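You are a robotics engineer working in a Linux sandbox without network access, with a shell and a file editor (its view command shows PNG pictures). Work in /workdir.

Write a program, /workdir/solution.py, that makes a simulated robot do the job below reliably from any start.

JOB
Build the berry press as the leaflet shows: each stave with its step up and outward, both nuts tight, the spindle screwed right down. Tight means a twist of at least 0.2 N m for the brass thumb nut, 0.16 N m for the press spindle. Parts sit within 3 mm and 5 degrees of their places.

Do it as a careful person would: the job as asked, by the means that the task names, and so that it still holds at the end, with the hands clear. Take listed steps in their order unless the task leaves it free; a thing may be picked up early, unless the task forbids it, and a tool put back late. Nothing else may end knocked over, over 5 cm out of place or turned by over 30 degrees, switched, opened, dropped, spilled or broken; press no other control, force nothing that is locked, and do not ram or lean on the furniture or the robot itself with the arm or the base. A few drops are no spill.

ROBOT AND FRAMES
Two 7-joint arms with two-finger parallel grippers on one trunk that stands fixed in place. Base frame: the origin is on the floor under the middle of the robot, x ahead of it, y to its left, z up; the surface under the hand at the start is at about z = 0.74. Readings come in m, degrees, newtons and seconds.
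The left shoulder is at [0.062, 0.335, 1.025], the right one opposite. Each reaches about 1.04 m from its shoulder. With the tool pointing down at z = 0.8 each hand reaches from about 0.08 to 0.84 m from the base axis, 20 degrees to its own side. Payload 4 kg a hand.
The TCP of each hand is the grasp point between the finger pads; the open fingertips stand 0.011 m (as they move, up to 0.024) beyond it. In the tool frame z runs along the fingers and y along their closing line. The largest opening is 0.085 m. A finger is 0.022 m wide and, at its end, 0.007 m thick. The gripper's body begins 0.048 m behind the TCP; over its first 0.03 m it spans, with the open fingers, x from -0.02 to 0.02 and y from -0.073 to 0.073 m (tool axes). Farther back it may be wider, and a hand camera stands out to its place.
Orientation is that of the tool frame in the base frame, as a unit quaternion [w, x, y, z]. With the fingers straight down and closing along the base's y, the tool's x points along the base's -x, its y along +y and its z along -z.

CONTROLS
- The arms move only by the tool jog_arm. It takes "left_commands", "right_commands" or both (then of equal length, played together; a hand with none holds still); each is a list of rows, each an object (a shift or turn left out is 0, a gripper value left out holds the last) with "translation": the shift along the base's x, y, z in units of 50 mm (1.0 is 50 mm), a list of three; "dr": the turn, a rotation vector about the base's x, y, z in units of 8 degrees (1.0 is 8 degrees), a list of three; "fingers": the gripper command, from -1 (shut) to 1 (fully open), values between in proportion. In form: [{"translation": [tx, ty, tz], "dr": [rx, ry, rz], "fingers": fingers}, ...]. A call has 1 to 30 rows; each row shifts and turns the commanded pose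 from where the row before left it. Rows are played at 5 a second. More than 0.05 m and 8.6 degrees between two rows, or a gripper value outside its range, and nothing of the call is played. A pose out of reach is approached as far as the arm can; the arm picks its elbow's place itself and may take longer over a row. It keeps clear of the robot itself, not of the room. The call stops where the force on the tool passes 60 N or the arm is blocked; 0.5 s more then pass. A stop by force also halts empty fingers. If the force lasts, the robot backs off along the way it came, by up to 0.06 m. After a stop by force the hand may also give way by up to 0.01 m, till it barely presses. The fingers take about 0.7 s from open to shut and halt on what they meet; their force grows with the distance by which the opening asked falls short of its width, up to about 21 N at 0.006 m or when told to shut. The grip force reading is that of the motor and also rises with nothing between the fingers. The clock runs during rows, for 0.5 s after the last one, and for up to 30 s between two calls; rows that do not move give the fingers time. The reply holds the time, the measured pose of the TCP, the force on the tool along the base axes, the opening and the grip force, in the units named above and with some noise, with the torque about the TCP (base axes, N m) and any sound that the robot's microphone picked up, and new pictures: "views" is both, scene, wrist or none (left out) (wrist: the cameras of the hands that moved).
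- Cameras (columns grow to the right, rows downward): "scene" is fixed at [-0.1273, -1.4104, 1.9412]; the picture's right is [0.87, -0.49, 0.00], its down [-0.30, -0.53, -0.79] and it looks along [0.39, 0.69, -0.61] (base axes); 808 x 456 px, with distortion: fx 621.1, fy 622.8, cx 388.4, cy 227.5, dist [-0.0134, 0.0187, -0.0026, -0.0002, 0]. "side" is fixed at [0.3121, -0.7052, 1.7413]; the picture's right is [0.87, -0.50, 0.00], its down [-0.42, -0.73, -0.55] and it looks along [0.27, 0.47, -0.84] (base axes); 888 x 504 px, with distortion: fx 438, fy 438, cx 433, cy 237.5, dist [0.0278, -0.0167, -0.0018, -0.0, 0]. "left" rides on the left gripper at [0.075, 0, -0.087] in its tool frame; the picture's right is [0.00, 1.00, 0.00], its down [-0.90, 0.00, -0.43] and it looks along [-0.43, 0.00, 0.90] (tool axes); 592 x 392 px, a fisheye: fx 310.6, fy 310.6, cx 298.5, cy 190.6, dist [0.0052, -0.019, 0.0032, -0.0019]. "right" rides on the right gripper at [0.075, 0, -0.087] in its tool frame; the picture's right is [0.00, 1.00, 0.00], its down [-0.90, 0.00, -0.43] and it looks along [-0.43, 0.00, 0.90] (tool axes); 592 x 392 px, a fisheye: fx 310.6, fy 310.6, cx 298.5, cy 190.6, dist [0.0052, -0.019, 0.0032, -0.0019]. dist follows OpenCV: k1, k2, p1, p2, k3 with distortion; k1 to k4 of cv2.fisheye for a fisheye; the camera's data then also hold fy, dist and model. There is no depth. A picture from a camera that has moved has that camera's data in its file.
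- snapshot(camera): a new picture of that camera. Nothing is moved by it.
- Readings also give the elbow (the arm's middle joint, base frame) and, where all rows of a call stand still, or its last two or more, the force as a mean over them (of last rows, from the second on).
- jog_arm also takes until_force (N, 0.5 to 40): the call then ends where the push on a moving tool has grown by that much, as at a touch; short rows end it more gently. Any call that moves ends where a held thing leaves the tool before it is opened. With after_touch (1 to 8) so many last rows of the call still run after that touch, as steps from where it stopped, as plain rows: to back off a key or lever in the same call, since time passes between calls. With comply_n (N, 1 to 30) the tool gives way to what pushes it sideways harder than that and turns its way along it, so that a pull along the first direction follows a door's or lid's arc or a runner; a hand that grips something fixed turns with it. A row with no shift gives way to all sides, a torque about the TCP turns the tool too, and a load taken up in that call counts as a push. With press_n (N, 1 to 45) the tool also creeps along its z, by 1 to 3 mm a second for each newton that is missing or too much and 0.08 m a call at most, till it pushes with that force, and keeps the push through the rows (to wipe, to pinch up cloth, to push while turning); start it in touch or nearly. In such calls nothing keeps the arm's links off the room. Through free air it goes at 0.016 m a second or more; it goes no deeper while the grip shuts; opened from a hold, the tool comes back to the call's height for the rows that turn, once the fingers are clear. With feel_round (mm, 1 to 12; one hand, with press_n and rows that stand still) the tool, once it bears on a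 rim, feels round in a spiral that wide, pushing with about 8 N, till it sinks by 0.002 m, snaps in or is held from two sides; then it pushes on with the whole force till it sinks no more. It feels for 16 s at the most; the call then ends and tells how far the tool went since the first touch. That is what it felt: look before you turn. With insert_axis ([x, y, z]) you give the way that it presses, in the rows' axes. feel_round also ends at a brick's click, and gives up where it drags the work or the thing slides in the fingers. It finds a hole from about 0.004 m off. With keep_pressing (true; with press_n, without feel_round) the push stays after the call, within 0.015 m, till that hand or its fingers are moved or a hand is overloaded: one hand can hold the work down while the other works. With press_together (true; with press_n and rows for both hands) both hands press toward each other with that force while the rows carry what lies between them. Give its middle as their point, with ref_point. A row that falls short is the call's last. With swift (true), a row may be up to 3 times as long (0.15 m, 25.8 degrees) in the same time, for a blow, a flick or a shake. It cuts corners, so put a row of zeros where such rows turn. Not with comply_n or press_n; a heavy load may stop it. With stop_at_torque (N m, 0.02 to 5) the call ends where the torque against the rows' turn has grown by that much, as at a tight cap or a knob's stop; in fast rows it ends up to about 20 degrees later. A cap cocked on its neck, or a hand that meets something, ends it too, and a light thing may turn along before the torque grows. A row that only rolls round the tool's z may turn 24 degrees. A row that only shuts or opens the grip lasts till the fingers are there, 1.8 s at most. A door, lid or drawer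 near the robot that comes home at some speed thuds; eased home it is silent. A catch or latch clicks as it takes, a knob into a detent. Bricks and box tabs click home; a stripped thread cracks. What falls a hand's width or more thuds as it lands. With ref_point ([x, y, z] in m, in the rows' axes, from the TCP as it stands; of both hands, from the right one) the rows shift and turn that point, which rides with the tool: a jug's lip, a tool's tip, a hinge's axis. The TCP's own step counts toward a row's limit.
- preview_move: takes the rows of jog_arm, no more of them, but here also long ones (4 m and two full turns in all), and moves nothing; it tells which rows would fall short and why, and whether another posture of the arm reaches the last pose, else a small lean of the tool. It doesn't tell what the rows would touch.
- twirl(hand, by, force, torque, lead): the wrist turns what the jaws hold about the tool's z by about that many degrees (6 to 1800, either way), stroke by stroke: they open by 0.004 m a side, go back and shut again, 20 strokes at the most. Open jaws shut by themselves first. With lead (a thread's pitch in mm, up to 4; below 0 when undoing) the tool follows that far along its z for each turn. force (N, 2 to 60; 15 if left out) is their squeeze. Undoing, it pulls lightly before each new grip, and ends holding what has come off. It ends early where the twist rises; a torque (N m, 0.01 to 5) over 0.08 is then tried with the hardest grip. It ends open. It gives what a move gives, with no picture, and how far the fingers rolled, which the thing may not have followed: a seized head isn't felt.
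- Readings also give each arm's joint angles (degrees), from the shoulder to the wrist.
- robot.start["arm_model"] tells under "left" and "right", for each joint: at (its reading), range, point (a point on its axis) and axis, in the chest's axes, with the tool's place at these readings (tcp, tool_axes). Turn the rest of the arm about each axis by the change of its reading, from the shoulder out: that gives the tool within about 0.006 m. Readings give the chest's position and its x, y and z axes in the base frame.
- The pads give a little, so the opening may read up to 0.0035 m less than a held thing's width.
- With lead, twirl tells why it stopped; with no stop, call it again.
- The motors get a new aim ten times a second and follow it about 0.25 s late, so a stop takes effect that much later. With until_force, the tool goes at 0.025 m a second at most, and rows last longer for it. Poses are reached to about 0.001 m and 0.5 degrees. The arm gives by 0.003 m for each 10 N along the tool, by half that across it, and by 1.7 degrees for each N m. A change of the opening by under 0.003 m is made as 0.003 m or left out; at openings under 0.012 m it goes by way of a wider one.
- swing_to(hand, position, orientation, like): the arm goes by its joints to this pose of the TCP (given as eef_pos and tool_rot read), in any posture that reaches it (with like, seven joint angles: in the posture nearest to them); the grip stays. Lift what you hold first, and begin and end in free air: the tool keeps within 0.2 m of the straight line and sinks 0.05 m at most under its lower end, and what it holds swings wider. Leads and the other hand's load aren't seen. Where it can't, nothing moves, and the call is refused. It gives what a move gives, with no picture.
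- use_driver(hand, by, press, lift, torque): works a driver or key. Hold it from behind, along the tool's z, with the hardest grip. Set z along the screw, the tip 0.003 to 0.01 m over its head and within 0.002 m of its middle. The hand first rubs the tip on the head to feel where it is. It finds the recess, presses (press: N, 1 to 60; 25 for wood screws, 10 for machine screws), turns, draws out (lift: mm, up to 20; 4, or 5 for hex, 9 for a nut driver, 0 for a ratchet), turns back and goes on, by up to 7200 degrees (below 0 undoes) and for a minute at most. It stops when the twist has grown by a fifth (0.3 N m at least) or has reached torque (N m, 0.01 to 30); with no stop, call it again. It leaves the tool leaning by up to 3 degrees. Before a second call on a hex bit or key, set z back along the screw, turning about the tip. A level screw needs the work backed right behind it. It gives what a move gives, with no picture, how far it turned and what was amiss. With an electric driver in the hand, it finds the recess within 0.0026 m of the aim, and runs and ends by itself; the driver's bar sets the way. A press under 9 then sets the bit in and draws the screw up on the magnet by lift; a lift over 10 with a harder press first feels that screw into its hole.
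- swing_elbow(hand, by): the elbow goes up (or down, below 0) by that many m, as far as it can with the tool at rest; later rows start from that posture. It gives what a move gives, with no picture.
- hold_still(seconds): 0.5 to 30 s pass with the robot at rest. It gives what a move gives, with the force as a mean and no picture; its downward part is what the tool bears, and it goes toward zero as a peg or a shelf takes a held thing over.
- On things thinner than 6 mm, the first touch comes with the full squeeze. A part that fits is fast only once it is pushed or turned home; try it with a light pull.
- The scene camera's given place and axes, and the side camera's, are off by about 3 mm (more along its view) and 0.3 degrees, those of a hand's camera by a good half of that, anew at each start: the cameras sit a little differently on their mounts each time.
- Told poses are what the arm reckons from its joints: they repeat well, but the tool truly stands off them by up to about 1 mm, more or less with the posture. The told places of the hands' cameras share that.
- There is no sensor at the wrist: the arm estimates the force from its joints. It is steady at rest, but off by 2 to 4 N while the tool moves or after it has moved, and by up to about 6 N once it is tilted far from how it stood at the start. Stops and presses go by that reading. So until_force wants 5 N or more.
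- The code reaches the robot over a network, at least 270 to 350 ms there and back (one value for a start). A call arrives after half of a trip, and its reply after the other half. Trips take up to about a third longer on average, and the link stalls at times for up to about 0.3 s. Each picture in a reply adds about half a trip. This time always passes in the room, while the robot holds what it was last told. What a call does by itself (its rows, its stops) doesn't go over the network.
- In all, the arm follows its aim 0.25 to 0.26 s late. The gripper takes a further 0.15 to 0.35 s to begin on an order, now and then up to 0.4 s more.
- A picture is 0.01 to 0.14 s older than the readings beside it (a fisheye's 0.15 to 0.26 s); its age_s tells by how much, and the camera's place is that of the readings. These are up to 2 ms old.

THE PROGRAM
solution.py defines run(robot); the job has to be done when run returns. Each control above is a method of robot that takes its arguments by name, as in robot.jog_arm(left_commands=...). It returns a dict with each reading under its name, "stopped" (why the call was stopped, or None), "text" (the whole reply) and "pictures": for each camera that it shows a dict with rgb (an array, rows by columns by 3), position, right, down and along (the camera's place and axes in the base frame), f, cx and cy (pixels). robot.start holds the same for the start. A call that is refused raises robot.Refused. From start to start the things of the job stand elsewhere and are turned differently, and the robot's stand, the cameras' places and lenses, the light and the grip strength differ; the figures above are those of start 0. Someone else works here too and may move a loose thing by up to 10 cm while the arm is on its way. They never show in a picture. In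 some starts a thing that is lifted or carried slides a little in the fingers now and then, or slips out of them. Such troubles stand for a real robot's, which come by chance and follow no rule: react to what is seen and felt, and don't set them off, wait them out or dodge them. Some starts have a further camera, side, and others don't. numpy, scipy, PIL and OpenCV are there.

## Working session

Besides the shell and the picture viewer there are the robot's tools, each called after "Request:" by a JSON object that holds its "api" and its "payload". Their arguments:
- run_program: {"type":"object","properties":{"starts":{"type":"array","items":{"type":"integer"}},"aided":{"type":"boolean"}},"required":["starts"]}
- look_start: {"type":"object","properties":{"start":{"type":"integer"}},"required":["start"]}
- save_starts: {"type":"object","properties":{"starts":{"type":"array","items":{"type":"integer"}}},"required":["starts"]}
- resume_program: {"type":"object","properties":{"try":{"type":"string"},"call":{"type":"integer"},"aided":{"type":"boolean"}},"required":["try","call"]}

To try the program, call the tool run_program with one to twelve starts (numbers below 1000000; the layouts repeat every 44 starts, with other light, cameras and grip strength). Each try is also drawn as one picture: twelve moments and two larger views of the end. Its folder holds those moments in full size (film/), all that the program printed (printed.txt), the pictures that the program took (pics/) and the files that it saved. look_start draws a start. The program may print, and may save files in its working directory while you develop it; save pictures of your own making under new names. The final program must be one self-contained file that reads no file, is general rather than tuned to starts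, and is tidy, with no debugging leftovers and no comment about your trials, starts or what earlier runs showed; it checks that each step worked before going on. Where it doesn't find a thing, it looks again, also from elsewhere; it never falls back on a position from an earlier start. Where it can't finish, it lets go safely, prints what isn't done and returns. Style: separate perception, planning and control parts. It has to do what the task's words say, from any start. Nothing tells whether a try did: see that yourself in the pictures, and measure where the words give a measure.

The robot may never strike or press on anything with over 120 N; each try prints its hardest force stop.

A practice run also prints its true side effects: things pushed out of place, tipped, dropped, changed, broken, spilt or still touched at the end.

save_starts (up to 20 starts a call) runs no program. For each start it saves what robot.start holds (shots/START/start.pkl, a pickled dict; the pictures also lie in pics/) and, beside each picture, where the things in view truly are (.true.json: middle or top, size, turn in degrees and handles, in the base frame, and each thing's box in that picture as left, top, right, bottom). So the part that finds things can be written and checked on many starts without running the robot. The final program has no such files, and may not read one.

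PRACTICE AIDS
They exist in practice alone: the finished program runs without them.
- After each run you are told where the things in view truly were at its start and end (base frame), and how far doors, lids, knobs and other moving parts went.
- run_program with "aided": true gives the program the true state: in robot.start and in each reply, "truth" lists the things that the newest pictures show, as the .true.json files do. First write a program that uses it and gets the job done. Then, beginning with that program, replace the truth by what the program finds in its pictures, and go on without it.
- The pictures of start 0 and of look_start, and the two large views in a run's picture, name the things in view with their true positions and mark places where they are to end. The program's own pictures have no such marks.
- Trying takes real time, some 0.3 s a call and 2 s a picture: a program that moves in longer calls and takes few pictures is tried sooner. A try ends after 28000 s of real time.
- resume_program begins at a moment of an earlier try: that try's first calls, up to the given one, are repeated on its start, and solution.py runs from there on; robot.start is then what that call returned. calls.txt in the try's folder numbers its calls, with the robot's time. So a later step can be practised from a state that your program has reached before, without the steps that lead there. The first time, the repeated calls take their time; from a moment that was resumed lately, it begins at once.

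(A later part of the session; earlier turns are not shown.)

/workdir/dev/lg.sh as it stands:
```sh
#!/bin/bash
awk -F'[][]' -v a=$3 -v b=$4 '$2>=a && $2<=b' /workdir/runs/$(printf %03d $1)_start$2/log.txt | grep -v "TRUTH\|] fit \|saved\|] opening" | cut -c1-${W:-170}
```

```bash
cd /workdir; sed -n 1,330p src/d_scene.py
```

```text
CELL = 0.003
CELLS = np.stack(np.meshgrid(np.arange(0.2, 1.1, CELL), np.arange(-0.9, 0.8, CELL), indexing="ij"), axis=-1)
LEVELS = (0.005, 0.011, 0.021, 0.034, 0.06, 0.09, 0.118)
HUE = {"base": "warm", "rack": "warm", "block": "warm", "stamp": "warm", "post": "warm", "stave": "warm",
       "nut": "brass", "beam": "green", "hoop": "green", "pan": "plain", "spindle": "plain", "leaflet": "paper"}
CONTRAST = {kind: {"warm": WARM, "brass": WARM, "green": GREEN}.get(hue) for kind, hue in HUE.items()}
PLAIN_SHAPES = {"base": SHAPES["base"][:1], "pan": [Tube(0.06, (0.015, 0.025))],
                "leaflet": [Box((0, 0.06), (-0.21, 0.21), (0, 0.006))]}
SEARCH_YAWS = {"base": range(0, 180, 4), "rack": range(90, 270, 4), "beam": range(0, 180, 4), "block": range(0, 90, 10),
               "leaflet": range(-40, 41, 3), "spindle": range(0, 360, 10)}
ON_TABLE = (0.004, 0.004, 0, 0, 0, 4)


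def tints(view, blur):
    """Each pixel's warmth, greenness and brightness, judged against the table's own colour."""
    log = np.log(cv2.GaussianBlur(view.rgb, (0, 0), blur) + 6)
    tint = np.dstack([log[..., 0] - log[..., 2], log[..., 1] - (log[..., 0] + log[..., 2]) / 2, log.mean(axis=2)])
    seen = tint[view.free > 0]
    return tint - np.median(seen[seen[:, 0] < np.percentile(seen[:, 0], 25)], axis=0)


def hues(view):
    """How far each pixel is of each hue."""
    warmth, green, _ = np.moveaxis(tints(view, 0.7), -1, 0)
    return {"table": (1 - ramp(warmth, 0.25, 0.35)),
            "paper": np.maximum(ramp(warmth, 0.15, 0.3), ramp(view.rgb.min(axis=2), 215, 240)),
            "warm": ramp(warmth, 0.55, 0.85),
            "brass": ramp(warmth, 0.45, 0.75) * ramp(green, 0.13, 0.25),
            "green": ramp(green, 0.08, 0.22) * (1 - ramp(warmth, 0.4, 0.6)),
            "plain": ramp(warmth, 0.2, 0.35) * (1 - ramp(warmth, 0.8, 1.0))}


@functools.lru_cache(maxsize=None)
def template(kind, yaw):
    """For each level that cuts the thing: which cells lie in it, and which in a band round it."""
    thing = Thing(kind, frame(yaw=yaw) @ REST_POSES[kind][0], PLAIN_SHAPES.get(kind))
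    count = int(np.abs(thing.surface(0.02)[:, :2]).max() / CELL) + 7
    axis = CELL * np.arange(-count, count + 1)
    cuts = {}
    for level in LEVELS:
        points = np.stack(np.meshgrid(axis, axis, [level], indexing="ij"), axis=-1)[:, :, 0]
        inside = (thing.distance(points) < 0.0003).astype(np.uint8)
        if inside.any():
            away = CELL * cv2.distanceTransform(1 - inside, cv2.DIST_L2, 5)
            hidden = (kind == "leaflet") & (points @ heading(yaw) > 0.03)
            cuts[level] = inside.astype(np.float32), ((away > 0.005) & (away < 0.015) & ~hidden).astype(np.float32)
    return cuts


class Survey:
    """Views of the whole table, in which things are found by their hue and bulk."""

    def __init__(self, views):
        self.views = views
        self.hues = [hues(view) for view in views]
        self.pixels = {level: [self._cell_pixels(view, level) for view in views] for level in LEVELS}
        self.table = self._find_table()
        self.open = [self._on_table(view) for view in views]

    @staticmethod
    def _cell_pixels(view, level):
        return view.project(np.dstack([CELLS, np.full(CELLS.shape[:2], TABLE_Z + level)])).astype(np.float32)

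    def _levelled(self, images, level):
        return np.array([cv2.remap(image, pixels, None, cv2.INTER_LINEAR)
                         for image, pixels in zip(images, self.pixels[level])])

    def _find_table(self):
        """The corners of the table's top."""
        seen = self._levelled([view.free for view in self.views], LEVELS[0])
        blue = (seen * self._levelled([hue["table"] for hue in self.hues], LEVELS[0])).sum(axis=0)
        mask = cv2.morphologyEx((blue > 0.7 * seen.sum(axis=0) + 0.1).astype(np.uint8), cv2.MORPH_OPEN, np.ones((9, 9)))
        _, labels, stats, _ = cv2.connectedComponentsWithStats(mask)
        if len(stats) < 2:
            raise Trouble("the table is not seen")
        areas = stats[1:, cv2.CC_STAT_AREA]
        cells = CELLS[np.isin(labels, 1 + np.flatnonzero(areas > 0.15 * areas.max()))]
        return cv2.boxPoints(cv2.minAreaRect(cells.astype(np.float32)))

    def _on_table(self, view):
        """1 where a pixel of the view looks at the table or at something on it."""
        rows, columns = np.indices(view.free.shape)
        places = view.on_level(np.dstack([columns, rows]), TABLE_Z)
        return view.free * (inset(self.table, places) > 0.002).astype(np.float32)

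    def discount(self, thing):
        """Leaves the pixels that show this thing out of further searches."""
        for view, mask in zip(self.views, self.open):
            mask *= 1 - view.silhouette(thing)

    def _evidence(self, hue, level):
        """For each cell: whether the views show the hue there on the whole, and whether all of them do."""
        seen = self._levelled(self.open, level)
        shown = self._levelled([hues[hue] for hues in self.hues], level)
        mean = ((seen * shown).sum(axis=0) + 0.01) / (seen.sum(axis=0) + 0.1)
        return mean, np.minimum(mean, np.where(seen > 0.9, shown, 1).min(axis=0))

    def guesses(self, kind, count=3):
        """The likeliest places of a thing of this kind, each as a score up to 1 and the thing."""
        evidence = functools.lru_cache(maxsize=None)(lambda level: self._evidence(HUE[kind], level))
        best, yaws = np.full(CELLS.shape[:2], -1.0), np.zeros(CELLS.shape[:2])
        for yaw in SEARCH_YAWS.get(kind, (0,)):
            cuts = template(kind, yaw)
            area, band_area = (sum(cut[k].sum() for cut in cuts.values()) for k in (0, 1))
            score = sum(cv2.filter2D(evidence(level)[0], -1, inside / area)
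                        - cv2.filter2D(evidence(level)[1], -1, band / band_area) for level, (inside, band) in cuts.items())
            yaws[score > best] = yaw
            best = np.maximum(best, score)
        found = []
        for _ in range(count):
            cell = np.unravel_index(best.argmax(), best.shape)
            found.append((best[cell], Thing(kind, frame((*CELLS[cell], TABLE_Z), yaws[cell]) @ REST_POSES[kind][0])))
            best[np.linalg.norm(CELLS - CELLS[cell], axis=-1) < 0.025] = -1
        return found

    def share(self, hue, points, others):
        """How much of the hue the views show at each of these points."""
        seen = np.array([view.shows(points, others) for view in self.views])
        shown = np.array([view.sample(hues[hue], view.project(points)) for view, hues in zip(self.views, self.hues)])
        return (seen * shown).sum(axis=0) / (seen.sum(axis=0) + 0.1)

    def fitted(self, thing, others):
        return fit_outline(thing, self.views, ON_TABLE, others, CONTRAST[thing.kind], (4, 3, 2), frame(place_of(thing.pose)))

    def turned_right(self, thing, others):
        """Settles what a thing's bulk leaves open: where the pan's spout and the base's close pins point."""
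        if thing.kind == "pan":
            spout = sum(self.share("plain", apply(thing.pose, ring(r, 0.014, 180)), others) for r in (0.078, 0.085, 0.092))
            return thing.pose @ frame(yaw=2 * np.argmax(sum(np.roll(spout, k) for k in range(-2, 3))))
        if thing.kind == "base":
            pins = [(x, y, BASE_TOP + z) for x, y in PINS for z in (0.004, 0.008)]
            return max(thing.pose, thing.pose @ frame(yaw=180), key=lambda pose: self.share("brass", apply(pose, pins), others).sum())
        return thing.pose

    def confirms(self, thing, others):
        """Whether the thing is still where it is thought to be."""
        fit = self.fitted(thing, others)
        return fit.good(0.35) and gap(fit.pose, thing.pose) < 0.006

    def find(self, kind, others):
        """A thing of this kind that is not among the others, or None."""
        best, best_merit = None, 0.9
        for score, guess in self.guesses(kind):
            if score > 0.25 and score + 1 > best_merit:
                fit = self.fitted(guess, others)
                if fit.count >= 12 and score + fit.support > best_merit:
                    best, best_merit = guess.at(fit.pose), score + fit.support
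        if best is not None and kind in ("base", "pan", "rack"):
            best.pose = self.turned_right(best, others)
            best.pose = self.fitted(filled_rack(best.pose) if kind == "rack" else best, others).pose
        return best


DETAILS = {"base": SHAPES["base"][1:3], "beam": [BUSH], "stamp": [STAMP_CAP]}
IN_HAND = {"stave": (0.0015, 0.0008, 0.001, 1, 2, 0.5), "post": (0.002, 0.001, 0.0005, 1, 3, 0),
           "stamp": (0.002, 0.001, 0.001, 1, 3, 0), "beam": (0.002, 0.001, 0.001, 1, 2, 1),
           "hoop": (0.002, 0.002, 0.002, 5, 5, 3), "pan": (0.003, 0.003, 0.003, 4, 4, 3),
           "nut": (0.002, 0.0005, 0.0005, 0, 0, 0), "spindle": (0.002, 0.001, 0.002, 1.5, 3, 8)}
HEAVY = ("post", "stamp", "beam")
NEAR, FAR = (8, 4, 3, 2), (20, 12, 8, 4, 3, 2)


def locate_nut(nut, views, freedom, others, pivot=None):
    """Fits an upright nut by its top face if that is brighter than all round it, and any other by all its edges."""
    radii = (6, 4, 3, 2)
    face = fit_outline(Thing("nut", nut.pose, NUT_FACES[:1]), views, freedom, others, BRIGHT, radii, pivot)
    if face.good(0.7) and tilt_of(nut.pose) < 20:
        return face
    return fit_outline(with_telltales(nut), views, freedom, others, None, radii, pivot)


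def locate_rack(rack, views):
    """Fits the full rack both ways round; the steps of its staves tell which is right."""
    racks = (filled_rack(rack.pose @ frame(yaw=turn), STAVE_FACES) for turn in (0, 180))
    return max((fit_outline(rack, views, ON_TABLE, (), None, NEAR) for rack in racks), key=lambda fit: fit.support)


def locate(thing, views, others):
    """Fits a thing that rests on something level, first as a whole and then by its finest marks."""
    pivot = frame(place_of(thing.pose))
    if thing.kind == "pan":
        fit = fit_holes(thing, views, ON_TABLE, others, (4, 3, 2), pivot)
        if fit.count < 12:
            return fit_outline(thing, views, ON_TABLE, others, None, (4, 3, 2), pivot)
        return fit if fit.good(0.7) else fit_holes(search_holes(thing, views[0]), views, ON_TABLE, others)
    fit = fit_outline(thing, views, ON_TABLE, others, CONTRAST[thing.kind], NEAR, pivot)
    if not fit.good(0.6):
        any_edges = fit_outline(thing, views, ON_TABLE, others, None, NEAR, pivot)
        any_edges.support -= 0.1
        fit = max(fit, any_edges, fit_outline(thing, views, ON_TABLE, others, CONTRAST[thing.kind], FAR, pivot),
                  key=lambda fit: fit.support)
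    if thing.kind == "nut":
        fine = locate_nut(thing.at(fit.pose), views, (0.002, 0.002, 0, 0, 0, 0), others, pivot)
        return fine if fine.good() else fit
    if thing.kind == "hoop":
        fine = fit_outline(thing.at(fit.pose), [view.greens() for view in views], ON_TABLE, others, BRIGHT, NEAR, pivot)
        return fine if fine.good(0.6) else fit
    if thing.kind in DETAILS:
        details = Thing(thing.kind, fit.pose, DETAILS[thing.kind])
        fine = fit_outline(details, views, (0.001, 0.001, 0, 0, 0, 0.5 * (thing.kind == "base")), others, None, (3, 2))
        return Fit(fine.pose, (fit.support + fine.support) / 2, fit.count) if fine.good() else fit
    return fit


def locate_held(thing, views, others):
    """Fits a part in the hand that took the first of the views."""
    tool, axis = views[0].tool, thing.pose[:3, 2]
    pivot = frame(apply(tool, (0, 0, fingertip(views[0].opening) - 0.008)))
    across = unit(np.cross(tool[:3, 1], axis))
    pivot[:3, :3] = np.stack([across, np.cross(axis, across), axis], axis=1)
    freedom = np.array(IN_HAND[thing.kind])
    if thing.kind == "pan":
        fit = fit_holes(thing, views, freedom, (), (4, 3, 2), pivot)
        drooping = (thing.at(pivot @ turned((angle, 0, 0)) @ inverse(pivot) @ thing.pose) for angle in range(-20, 21, 5))
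        return fit if fit.good(0.8) else max((fit_holes(search_holes(pan, views[0]), views, freedom, (), (4, 3, 2), pivot)
                                              for pan in drooping), key=lambda fit: fit.support)
    if thing.kind == "nut":
        return locate_nut(thing, views, freedom, others, pivot)
    if thing.kind == "beam":
        thing = with_telltales(thing)
    if len(views) > 1:
        others = [*others, Thing("gripper", tool, gripper(tool, views[0].opening).solids[:9])]
    elif thing.kind == "spindle":
        freedom *= (0.1, 0.2, 1, 0.1, 0.05, 0)
    fit = fit_outline(thing, views, freedom, others, None, (6, 4, 3, 2), pivot)
    if fit.good(0.7):
        return fit
    slips = itertools.product(range(-30, 31, 10), steps(0, 0.033, 0.003)) if thing.kind in HEAVY else [(0, 0)]
    guesses = (pivot @ turned((0, swing, 0)) @ inverse(pivot) @ raised(thing.pose, -slide) for swing, slide in slips)
    slid = max((fit_outline(thing.at(guess), views, 2 * freedom, others, None, (10, 6, 4, 3, 2), pivot) for guess in guesses),
               key=lambda fit: fit.count * (fit.support - 0.5))
    return slid if slid.good(max(0.6, fit.support + 0.15), fit.count / 2) else fit


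def presence(thing, views, others):
    """How well the views show a part at its place in the press, where it has little play."""
    if thing.kind == "pan":
        return fit_holes(thing, views, (0.002, 0.002, 0, 0, 0, 2), others, (4, 3, 2)).support
    return np.mean([fit_outline(thing, views, (0.0007, 0.0007, 0.001, 1.5, 1.5, 1.5), others, contrast, (4, 3, 2)).support
                    for contrast in (None, CONTRAST[thing.kind])])


def locate_hanging(thing, views, others, height):
    """Fits a part that may have stuck on its way down, at most this high over its place."""
    return max((fit_outline(thing.at(raised(thing.pose, by)), views, (0.0015, 0.0015, 0.005, 3, 3, 1), others,
                            CONTRAST[thing.kind], (12, 8, 4, 3, 2)) for by in steps(0, height, 0.008)), key=lambda fit: fit.support)


def locate_on_axis(thing, views):
    """Fits the height and turn of a nut or the spindle on its thread."""
    guesses = [thing.at(raised(thing.pose, by)) for by in (0, -0.004, 0.004)]
    if thing.kind == "nut":
        fits = (locate_nut(guess, views, (0.002, 0.002, 0.005, 0, 0, 0), ()) for guess in guesses)
    else:
        fits = (fit_outline(guess, views, (0.0003, 0.0003, 0.005, 0, 0, 6), (), None, (8, 5, 3, 2)) for guess in guesses)
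    return max(fits, key=lambda fit: fit.support)


# Warmth, greenness and brightness of each kind: their means and their spreads.
WOOD, PAINT = ((1.15, 0.08, -0.2), (0.22, 0.05, 0.5)), ((0.1, 0.42, -0.4), (0.22, 0.16, 0.6))
COLOURS = {"stave": ((0.82, 0.1, 0.3), (0.2, 0.035, 0.45)), "post": WOOD, "stamp": WOOD, "hoop": PAINT, "beam": PAINT,
           "nut": ((1.7, 0.38, -0.2), (0.5, 0.15, 0.6)), "spindle": ((0.38, -0.02, -0.3), (0.1, 0.03, 0.9)),
           "pan": ((0.45, 0.0, -0.1), (0.15, 0.04, 0.7))}
# The turns and flips about its middle that a part's bulk leaves open.
ROLLS = {"stave": [(0, 0, 45), (0, 0, 90), (0, 0, 135)], "spindle": [(0, 0, 45), (0, 0, -45)],
         "beam": [(45, 0, 0), (90, 0, 0), (135, 0, 0)],
         "nut": [*ring(40, 0, 6), *ring(75, 0, 9), *ring(110, 0, 9), *ring(145, 0, 6), (180, 0, 0)]}
FLIPS = {"stave": [(180, 0, 0), (0, 180, 0), (0, 0, 180)], "nut": [*ring(20, 0, 5), (180, 0, 0)]}
# The places on another thing into which a part can fall.
SEATS = {("stave", "rack"): RACK_SLOTS, ("stave", "pan"): PAN_SLOTS, ("post", "base"): [ON_BASE @ rod for rod in RODS],
         ("nut", "base"): [rod @ frame((0, 0, THREAD_TOP)) for rod in RODS]}


def expected(view, things, table):
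    """For each pixel: how far off the known things or the table are there (0 if neither is), and which it shows."""
    rays = view.rays(np.dstack(np.indices(view.free.shape)[::-1]))
    depth = (TABLE_Z - view.eye[2]) / np.minimum(rays[..., 2], -1e-3)
    kinds = np.where(inset(table, view.eye + depth[..., None] * rays) > 0.002, "table", "").astype("U8")
    for thing in things:
        area, entry = view.silhouette(thing) > 0, np.full(depth.shape, np.inf)
        entry[area] = thing.entries(view.eye, rays[area]).min(axis=0)
        kinds[entry < depth] = thing.kind
        depth = np.minimum(depth, entry)
    return depth * view.free * ~np.isin(kinds, ("", "leaflet")), kinds


def misfit(colours, mean, spread):
    """The negative logarithm of a normal density, but for a constant."""
    off = np.subtract(colours, mean)
    return (np.sum(off @ np.linalg.inv(spread) * off, axis=-1) + np.linalg.slogdet(spread)[1]) / 2


def votes(view, kind, depth, kinds):
    """For each pixel: up to 1 if it looks like a part of this kind, down to -1 if like what is expected there.
    Glare washes all colours out, so it counts against nothing."""
    tint, mean, spread = tints(view, 0.9), COLOURS[kind][0], np.diag(COLOURS[kind][1]) ** 2
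    unlike = np.full(depth.shape, misfit(mean, mean, spread) + 4.5)
    for known in np.unique(kinds[depth > 0]):
        area = (kinds == known) & (depth > 0)
        colours = tint[area]
        if len(colours) > 30:
            off = np.abs(colours[:, 0] - np.median(colours[:, 0]))
            for _ in range(3):
                usual = colours[off <= np.percentile(off, 75)]
                off = misfit(colours, usual.mean(axis=0), 2 * np.cov(usual.T) + np.diag((0.025, 0.008, 0.05)) ** 2)
            unlike[area] = np.minimum(unlike[area], off)
    return np.maximum(np.tanh((unlike - misfit(tint, mean, spread)) / 2), ramp(view.rgb.max(axis=2), 200, 235) - 1) * (kinds != kind)


@functools.lru_cache(maxsize=None)
def probes(kind):
    """Points in a part, and points in a shell round it."""
    thing = Thing(kind, np.eye(4))
    low, high = thing.surface().min(axis=0), thing.surface().max(axis=0)
    points = np.random.default_rng(0).uniform(low - 0.012, high + 0.012, (20000, 3))
    distance = thing.distance(points)
    return points[distance < 0][:100], points[(distance > 0.004) & (distance < 0.012)][:100]


def resting_poses(thing, others):
    """The poses in which a part would fill much the same room and be in a seat or rest on what is under its middle."""
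    middle = middle_of(thing)
    for seat in (other.pose @ seat for other in others for seat in SEATS.get((thing.kind, other.kind), [])):
        if np.linalg.norm(middle_of(thing.at(seat)) - middle) < 0.009:
            yield from (seat, seat @ frame(yaw=180))
    drops = [other.entries(middle, -UP[None]).min() for other in others]
    for floor, rest in itertools.product({TABLE_Z, max([TABLE_Z, *(middle[2] - np.array(drops))])}, REST_POSES[thing.kind]):
        points, place = thing.at(rest).surface(0.015), (*middle[:2], floor)
```

```bash
cd /workdir; sed -n 331,560p src/d_scene.py
```

```text
        misses = [np.abs(thing.distance(apply(frame(place, yaw), points))).mean() for yaw in range(0, 360, 5)]
        if min(misses) < 0.005:
            yield from (frame(place, 5 * np.argmin(misses) + turn) @ rest for turn in (0, 180))


def best_views(thing, views, others, count):
    """The views in which most is seen of a thing."""
    def size(view):
        return view.shows(thing.surface(), others).mean() / np.linalg.norm(view.eye - middle_of(thing)) ** 2

    return sorted(views, key=size)[-count:]


def bush_shown(beam, views, others):
    """How well the views show the rim of the bush, which only the beam's top has; middling where it is hidden."""
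    rim = Thing("beam", beam.pose, [BUSH_RIM])
    fit = fit_outline(rim, best_views(beam, views, others, 3), (0.002, 0.002, 0, 0, 0, 0), [*others, beam], None, (4, 3, 2))
    return fit.support if fit.count >= 12 else 0.42


def pan_by_holes(pan, views, others):
    """The pose of the empty pan, however it may lean, if the views are close enough to show its holes."""
    views = best_views(pan, views, others, 3)
    flat, freedom = frame((*pan.pose[:2, 3], TABLE_Z), yaw_of(pan.pose)), (0.003, 0.003, 0.003, 4, 4, 4)
    if tilt_of(pan.pose) < 3 and gap(flat, pan.pose) < 0.004:
        pan, freedom = pan.at(flat), ON_TABLE
    fit = fit_holes(search_holes(pan, views[-1]), views, freedom, others, (5, 4, 3, 2))
    return turned_by_spout(pan.at(fit.pose), views, others) if fit.good(0.6) else pan.pose


def locate_free(thing, views, others):
    """Fits a part that may lie in any pose, trying the ways round that its bulk leaves open."""
    marked = with_telltales(thing)
    middle = frame(middle_of(thing.at(np.eye(4))))
    views = best_views(thing, views, others, 4)

    def depth(pose):
        return TABLE_Z - thing.at(pose).surface(0.03)[:, 2].min()

    def merit(fit, bonus=0.0):
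        return fit.count * (fit.support + bonus - 40 * max(0.0, depth(fit.pose) - 0.002) - 0.4)

    def best_turn(pose, turns, slides, radii):
        pivots = [pose @ middle @ frame(slide * UP) @ turned(turn) for turn in [(0, 0, 0), *turns] for slide in slides]
        return max((fit_outline(marked.at(pivot @ inverse(middle)), views, (0.005, 0.005, 0.006, 6, 6, 12), others, None, radii, pivot)
                    for pivot in pivots), key=merit)

    rolled = best_turn(thing.pose, ROLLS.get(thing.kind, []), (0,), (10, 6, 4, 3, 2))
    free = best_turn(rolled.pose, FLIPS.get(thing.kind, []), (0, -0.007, 0.007), (6, 4, 3, 2))
    resting = [fit_outline(marked.at(pose), views, ON_TABLE, others, None, NEAR, frame(middle_of(thing.at(pose))))
               for pose in resting_poses(thing.at(free.pose), others)]
    best = max([free, *resting], key=lambda fit: merit(fit, 0.15 * (fit is not free)))
    return Fit(raised(best.pose, max(0.0, depth(best.pose))), best.support, best.count)


class Hunt:
    """A search for a part that may lie anywhere in any pose, by its colour where the known things do not explain it."""

    def __init__(self, views, kind, others, table):
        self.views, self.kind, self.others = views, kind, others
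        self.random = np.random.default_rng(len(views))
        self.maps = []
        for view in views:
            depth, kinds = expected(view, others, table)
            self.maps.append(np.dstack([depth, votes(view, kind, depth, kinds)]).astype(np.float32))

    def evidence(self, points):
        """For each point: the mean and the least vote of the views that see it."""
        total, count, least = -0.5, 1, 1
        for view, image in zip(self.views, self.maps):
            depth, vote = np.moveaxis(view.sample(image, view.project(points)), -1, 0)
            seen = depth > np.linalg.norm(points - view.eye, axis=-1)
            total, count, least = total + seen * vote, count + seen, np.minimum(least, np.where(seen, vote, 1))
        return total / count, np.minimum(least, total / count)

    def scores(self, turns, places):
        inside, outside = (points @ np.swapaxes(turns, 1, 2) + places[:, None] for points in probes(self.kind))
        return self.evidence(inside)[0].mean(axis=1) - np.maximum(self.evidence(outside)[1], 0).mean(axis=1)

    def seeds(self):
        """Points that may lie in the part, and how likely each is."""
        points = []
        for view, image in zip(self.views, self.maps):
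            chances = (image[..., 0] > 0) * cv2.erode(np.maximum(image[..., 1], 0), np.ones((2, 2))).astype(float) + 1e-9
            rows, columns = np.unravel_index(self.random.choice(chances.size, 8000, p=chances.ravel() / chances.sum()), chances.shape)
            reach = image[rows, columns, 0] - 0.2 * self.random.random(len(rows)) ** 3
            points.append(view.eye + reach[:, None] * view.rays(np.stack([columns, rows], axis=1)))
        points = np.vstack(points)
        points = points[np.argsort(-self.evidence(points)[0])[:15000]]
        return points, self.evidence(points[:, None] + 0.003 * np.vstack([np.eye(3), -np.eye(3)]))[0].mean(axis=1)

    def guess(self, seeds):
        """Scatters poses over the seeds and breeds the best of them. Gives a score up to 1 and the thing."""
        inside = probes(self.kind)[0]
        middle, turns = inside.mean(axis=0), Rotation.random(1500, self.random)
        places = self.random.choice(seeds, 1500) - turns.apply(self.random.choice(inside, 1500))
        for spread in (1, 1, 1, 0.7, 0.7, 0.5, 0.35, 0.2, 0):
            scores = self.scores(turns.as_matrix(), places)
            best = np.argsort(-scores)[:20].repeat(20)
            noise = spread * self.random.normal(size=(400, 6)) * (np.arange(400) % 20 > 0)[:, None]
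            middles = places[best] + turns[best].apply(middle) + 0.007 * noise[:, :3]
            turns = Rotation.from_rotvec(0.2 * noise[:, 3:]) * turns[best]
            places = middles - turns.apply(middle)
        return scores.max(), Thing(self.kind, frame(places[0]) @ turned(turns[0].as_rotvec(degrees=True)))

    def guesses(self, count=4):
        points, chances = self.seeds()
        for _ in range(count):
            away = np.linalg.norm(points - points[chances.argmax()], axis=1)
            score, thing = self.guess(points[(away < 0.05) & (chances > chances.max() - 0.3)])
            chances[(thing.distance(points) < 0.012) | (away < 0.02)] = -1
            yield score, thing

    def turned_right(self, thing):
        """Settles what a part's bulk leaves open. The beam's top is where the bush shows,
        the top of a part with like ends is up or toward the robot, and the pan's spout is looked for."""
        middle = frame(middle_of(thing.at(np.eye(4))))
        ways = [thing.pose, thing.pose @ middle @ turned((180, 0, 0)) @ inverse(middle)]
        if thing.kind == "beam":
            thing = max((thing.at(pose) for pose in ways), key=lambda beam: bush_shown(beam, self.views, self.others))
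        if thing.kind in ("pan", "post", "hoop"):
            thing = thing.at(max(ways, key=lambda pose: pose[:3, 2] @ (-0.3, 0, 1)))
        if thing.kind == "pan":
            thing = thing.at(pan_by_holes(thing, self.views, self.others))
        return thing

    def find(self):
        """The part, or None."""
        best, best_merit = None, 0.6
        for score, guess in sorted(self.guesses(), key=lambda pair: -pair[0]):
            if score + 0.9 > best_merit:
                fit = locate_free(self.turned_right(guess), self.views, self.others)
                merit = fit.support + self.scores(fit.pose[None, :3, :3], fit.pose[None, :3, 3])[0]
                if fit.count >= 12 and merit > best_merit:
                    best, best_merit = self.turned_right(guess.at(fit.pose)), merit
        return best


STAVES = [f"stave {k}" for k in range(1, 11)]
POSTS, NUTS = ["post 1", "post 2"], ["nut 1", "nut 2"]
LOOSE = ["pan", "beam", "hoop", "stamp", "block", *POSTS, *STAVES, "spindle", *NUTS]


def kind_of(name):
    return name.split()[0]


class Scene:
    """What is known of the table and of the things on it, by name. Held things are not in it.

    `fitted` names the parts that have been checked in their places in the press,
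    `handled` the part that was last in hand.
    """

    def __init__(self):
        self.things, self.fitted, self.handled, self.table = {}, set(), None, None

    def __getitem__(self, name):
        if name not in self.things:
            raise Trouble(f"the {name} has not been found")
        return self.things[name]

    def others(self, *names):
        return [thing for name, thing in self.things.items() if name not in names]

    def obstacles(self, *names):
        return np.vstack([np.zeros((0, 3)), *(thing.surface() for thing in self.others(*names))])

    def riders(self, name):
        """The parts that move when this thing does."""
        if name == "rack" and name in self.things:
            return [stave for stave in STAVES if stave in self.things
                    and self[name].distance(place_of(self[stave].pose)) < 0]
        kinds = {"base": SHAPES, "pan": ("stave", "hoop", "stamp")}.get(name, ())
        return [part for part in self.fitted if kind_of(part) in kinds]

    def put(self, name, pose):
        motion = pose @ inverse(self[name].pose)
        for moved in (name, *self.riders(name)):
            self[moved].pose = motion @ self[moved].pose

    def _confirmed(self, name, survey):
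        return name in self.things and survey.confirms(self[name], self.others(name))

    def update(self, survey):
        """Checks all things against a survey and searches the table for those that are not where they were.
        The part that was last in hand may have fallen anywhere, so it is left for a closer search;
        so are stray staves and a pan that has been moved."""
        for_later = [self.handled, *STAVES] + ["pan"] * (self.table is not None)
        self.table = survey.table
        for name in ("base", "leaflet", "rack"):
            found = None if self._confirmed(name, survey) else survey.find(name, self.others(name, *self.riders(name)))
            if found is not None and name in self.things:
                turn = 0 if abs(wrap(yaw_of(found.pose) - yaw_of(self[name].pose))) < 90 else 180
                self.put(name, found.pose @ frame(yaw=turn))
            elif found is not None:
                self.things[name] = found
                if name == "rack":
                    self.things.update(zip(STAVES, (Thing("stave", found.pose @ slot) for slot in RACK_SLOTS)))
            if name in self.things:
                survey.discount(self[name])
        lost = [name for name in LOOSE if name not in self.fitted and (name == self.handled or not self._confirmed(name, survey))]
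        self.things = {name: thing for name, thing in self.things.items() if name not in lost}
        for thing in self.others("base", "leaflet", "rack"):
            survey.discount(thing)
        for name in lost:
            found = None if name in for_later else survey.find(kind_of(name), self.others())
            if found is not None:
                self.things[name] = found
                survey.discount(found)
```

```bash
cd /workdir; grep -h "SHORT" runs/06[3-9]_*/log.txt runs/070_*/log.txt | cut -c1-330; grep -l SHORT runs/06[3-9]_*/log.txt runs/070_*/log.txt; dev/lg.sh 70 63 940 973 | grep -v " fit " | cut -c1-200; sed -n '966,976p' runs/070_start63/calls.txt | cut -c1-250
```

```text
[177] SHORT [0.4546 -0.0313 0.8702 y-18.1 t150.3] want [0.2400 -0.5000 1.0800 y-45.0 t180.0] [-83.2, -63.8, -94.5, 106.2, -57.7, 50.2, -15.6] [  54.   32.    0.  108.   47.   40. -109.] 'clock: 418.2\nleft_eef_pos: [0.2398, 0.4997, 1.0793]\nleft_tool_rot: [-0.002, 0.924, 0.382, -0.002]\nleft_wrist_force: [0.0, -0.9, -1.3]\nleft_
[181] SHORT [0.4546 -0.0314 0.8702 y-18.1 t150.3] want [0.2400 -0.5000 1.0800 y-45.0 t180.0] [-83.2, -63.8, -94.5, 106.2, -57.7, 50.2, -15.6] [  54.   32.    0.  108.   47.   40. -109.] 'clock: 422.7\nleft_eef_pos: [0.2398, 0.4997, 1.0793]\nleft_tool_rot: [-0.002, 0.924, 0.382, -0.002]\nleft_wrist_force: [0.0, -0.9, -1.3]\nleft_
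[580] SHORT [0.3435 -0.5992 0.9212 y-63.8 t179.9] want [0.3260 -0.6900 0.8159 y-90.0 t180.0] [-175.6, -50.0, -89.5, 106.3, -51.2, 80.0, 34.9] [-44.  20.   0. 108.  -0.  52. -20.] 'clock: 1200.7\nleft_eef_pos: [0.2386, 0.4995, 1.0787]\nleft_tool_rot: [0.0, 0.924, 0.384, -0.002]\nleft_wrist_force: [0.5, -2.1, 0.8]\nleft_ft_torque:
[973] SHORT [0.4919 -0.5307 0.9114 y32.7 t154.6] want [0.4898 -0.5575 0.8140 y30.0 t153.3] [-175.5, -57.9, -90.6, 105.2, -78.7, 97.4, 130.8] [-40.  26.   0. 107. -35.  44.  98.] 'clock: 2122.6\nleft_eef_pos: [0.2397, 0.5001, 1.0805]\nleft_tool_rot: [0.001, 0.924, 0.383, -0.001]\nleft_wrist_force: [-1.1, 1.6, 0.2]\nleft_ft_torque
runs/068_start88/log.txt
runs/068_start92/log.txt
runs/070_start63/log.txt
[940] locate_on_axis nut 1 [-1.  -2.1 -1.7][0. 0. 0.] 0.95 124 <measure_on_thread
[941] settle 0 [ 0.2 -0.3 -0.2] [ 0.2 -0.3 -0.2] [0. 0. 0.]
[942] STOP twirl the twist at the wrist rose to the torque asked for
[943] twirl 360 True {'stopped': None, 'clock': 2065.9}
[944] locate_on_axis nut 1 [-1.1 -2.  -0.2][0. 0. 0.] 0.94 124 <measure_on_thread
[946] == step 26 starting the spindle
[946] plan_move spindle [0.5325 -0.4746 0.7460 y139.7 t86.7] -> ('right', '[0.5496 -0.5230 0.7460 y-150.0 t86.7]')
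[949] locate spindle 1 [-0.   2.1 -0.7][-0.1  0.   0. ] 0.69 164 <measure
[954] settle 4 [-0.3  0.7 -0.1] [ 0.7 -0.1  0. ] [ 0.  -0.4 -0. ]
[955] touch [ -1.    0.8 -22. ] False went -22.1 [0.5258 -0.4708 0.7675 y-40.6 t176.6] [-1.  -1.7  2.1]
[955] grip spindle right miss [ 0.8  0.2 -0.1] [0.5251 -0.4714 0.7676 y-40.2 t176.7] lean3
[958] locate_held spindle 1 [ 0.   0.  -1.4][-0.  0. -0.] 0.71 32 <measure_load
[960] locate_held spindle 1 [0.  0.  0.1][-0.  0. -0.] 0.79 29 <measure_load
[963] touch [ -0.  -0. -25.] True went -15.4 [0.5501 -0.5225 0.7457 y-146.8 t86.7] [ 0.3 -1.9  1.4]
[970] locate beam 2 [-0.9  0.3  0. ][ 0.   0.  -0.1] 0.83 574 <measure
[973] TROUBLE the right hand falls short of its aim < obtain take reach_for travel move
[973] SHORT [0.4919 -0.5307 0.9114 y32.7 t154.6] want [0.4898 -0.5575 0.8140 y30.0 t153.3] [-175.5, -57.9, -90.6, 105.2, -78.7, 97.4, 130.8] [-40.  26.   0. 107. -35.  44
966 2104.3 s jog_arm
967 2108.8 s jog_arm
968 2110.0 s jog_arm
969 2113.4 s jog_arm
970 2114.6 s jog_arm
971 2116.7 s jog_arm
972 2121.6 s jog_arm
973 2122.6 s jog_arm
974 2123.6 s jog_arm
975 2124.7 s jog_arm
976 2128.1 s jog_arm
```

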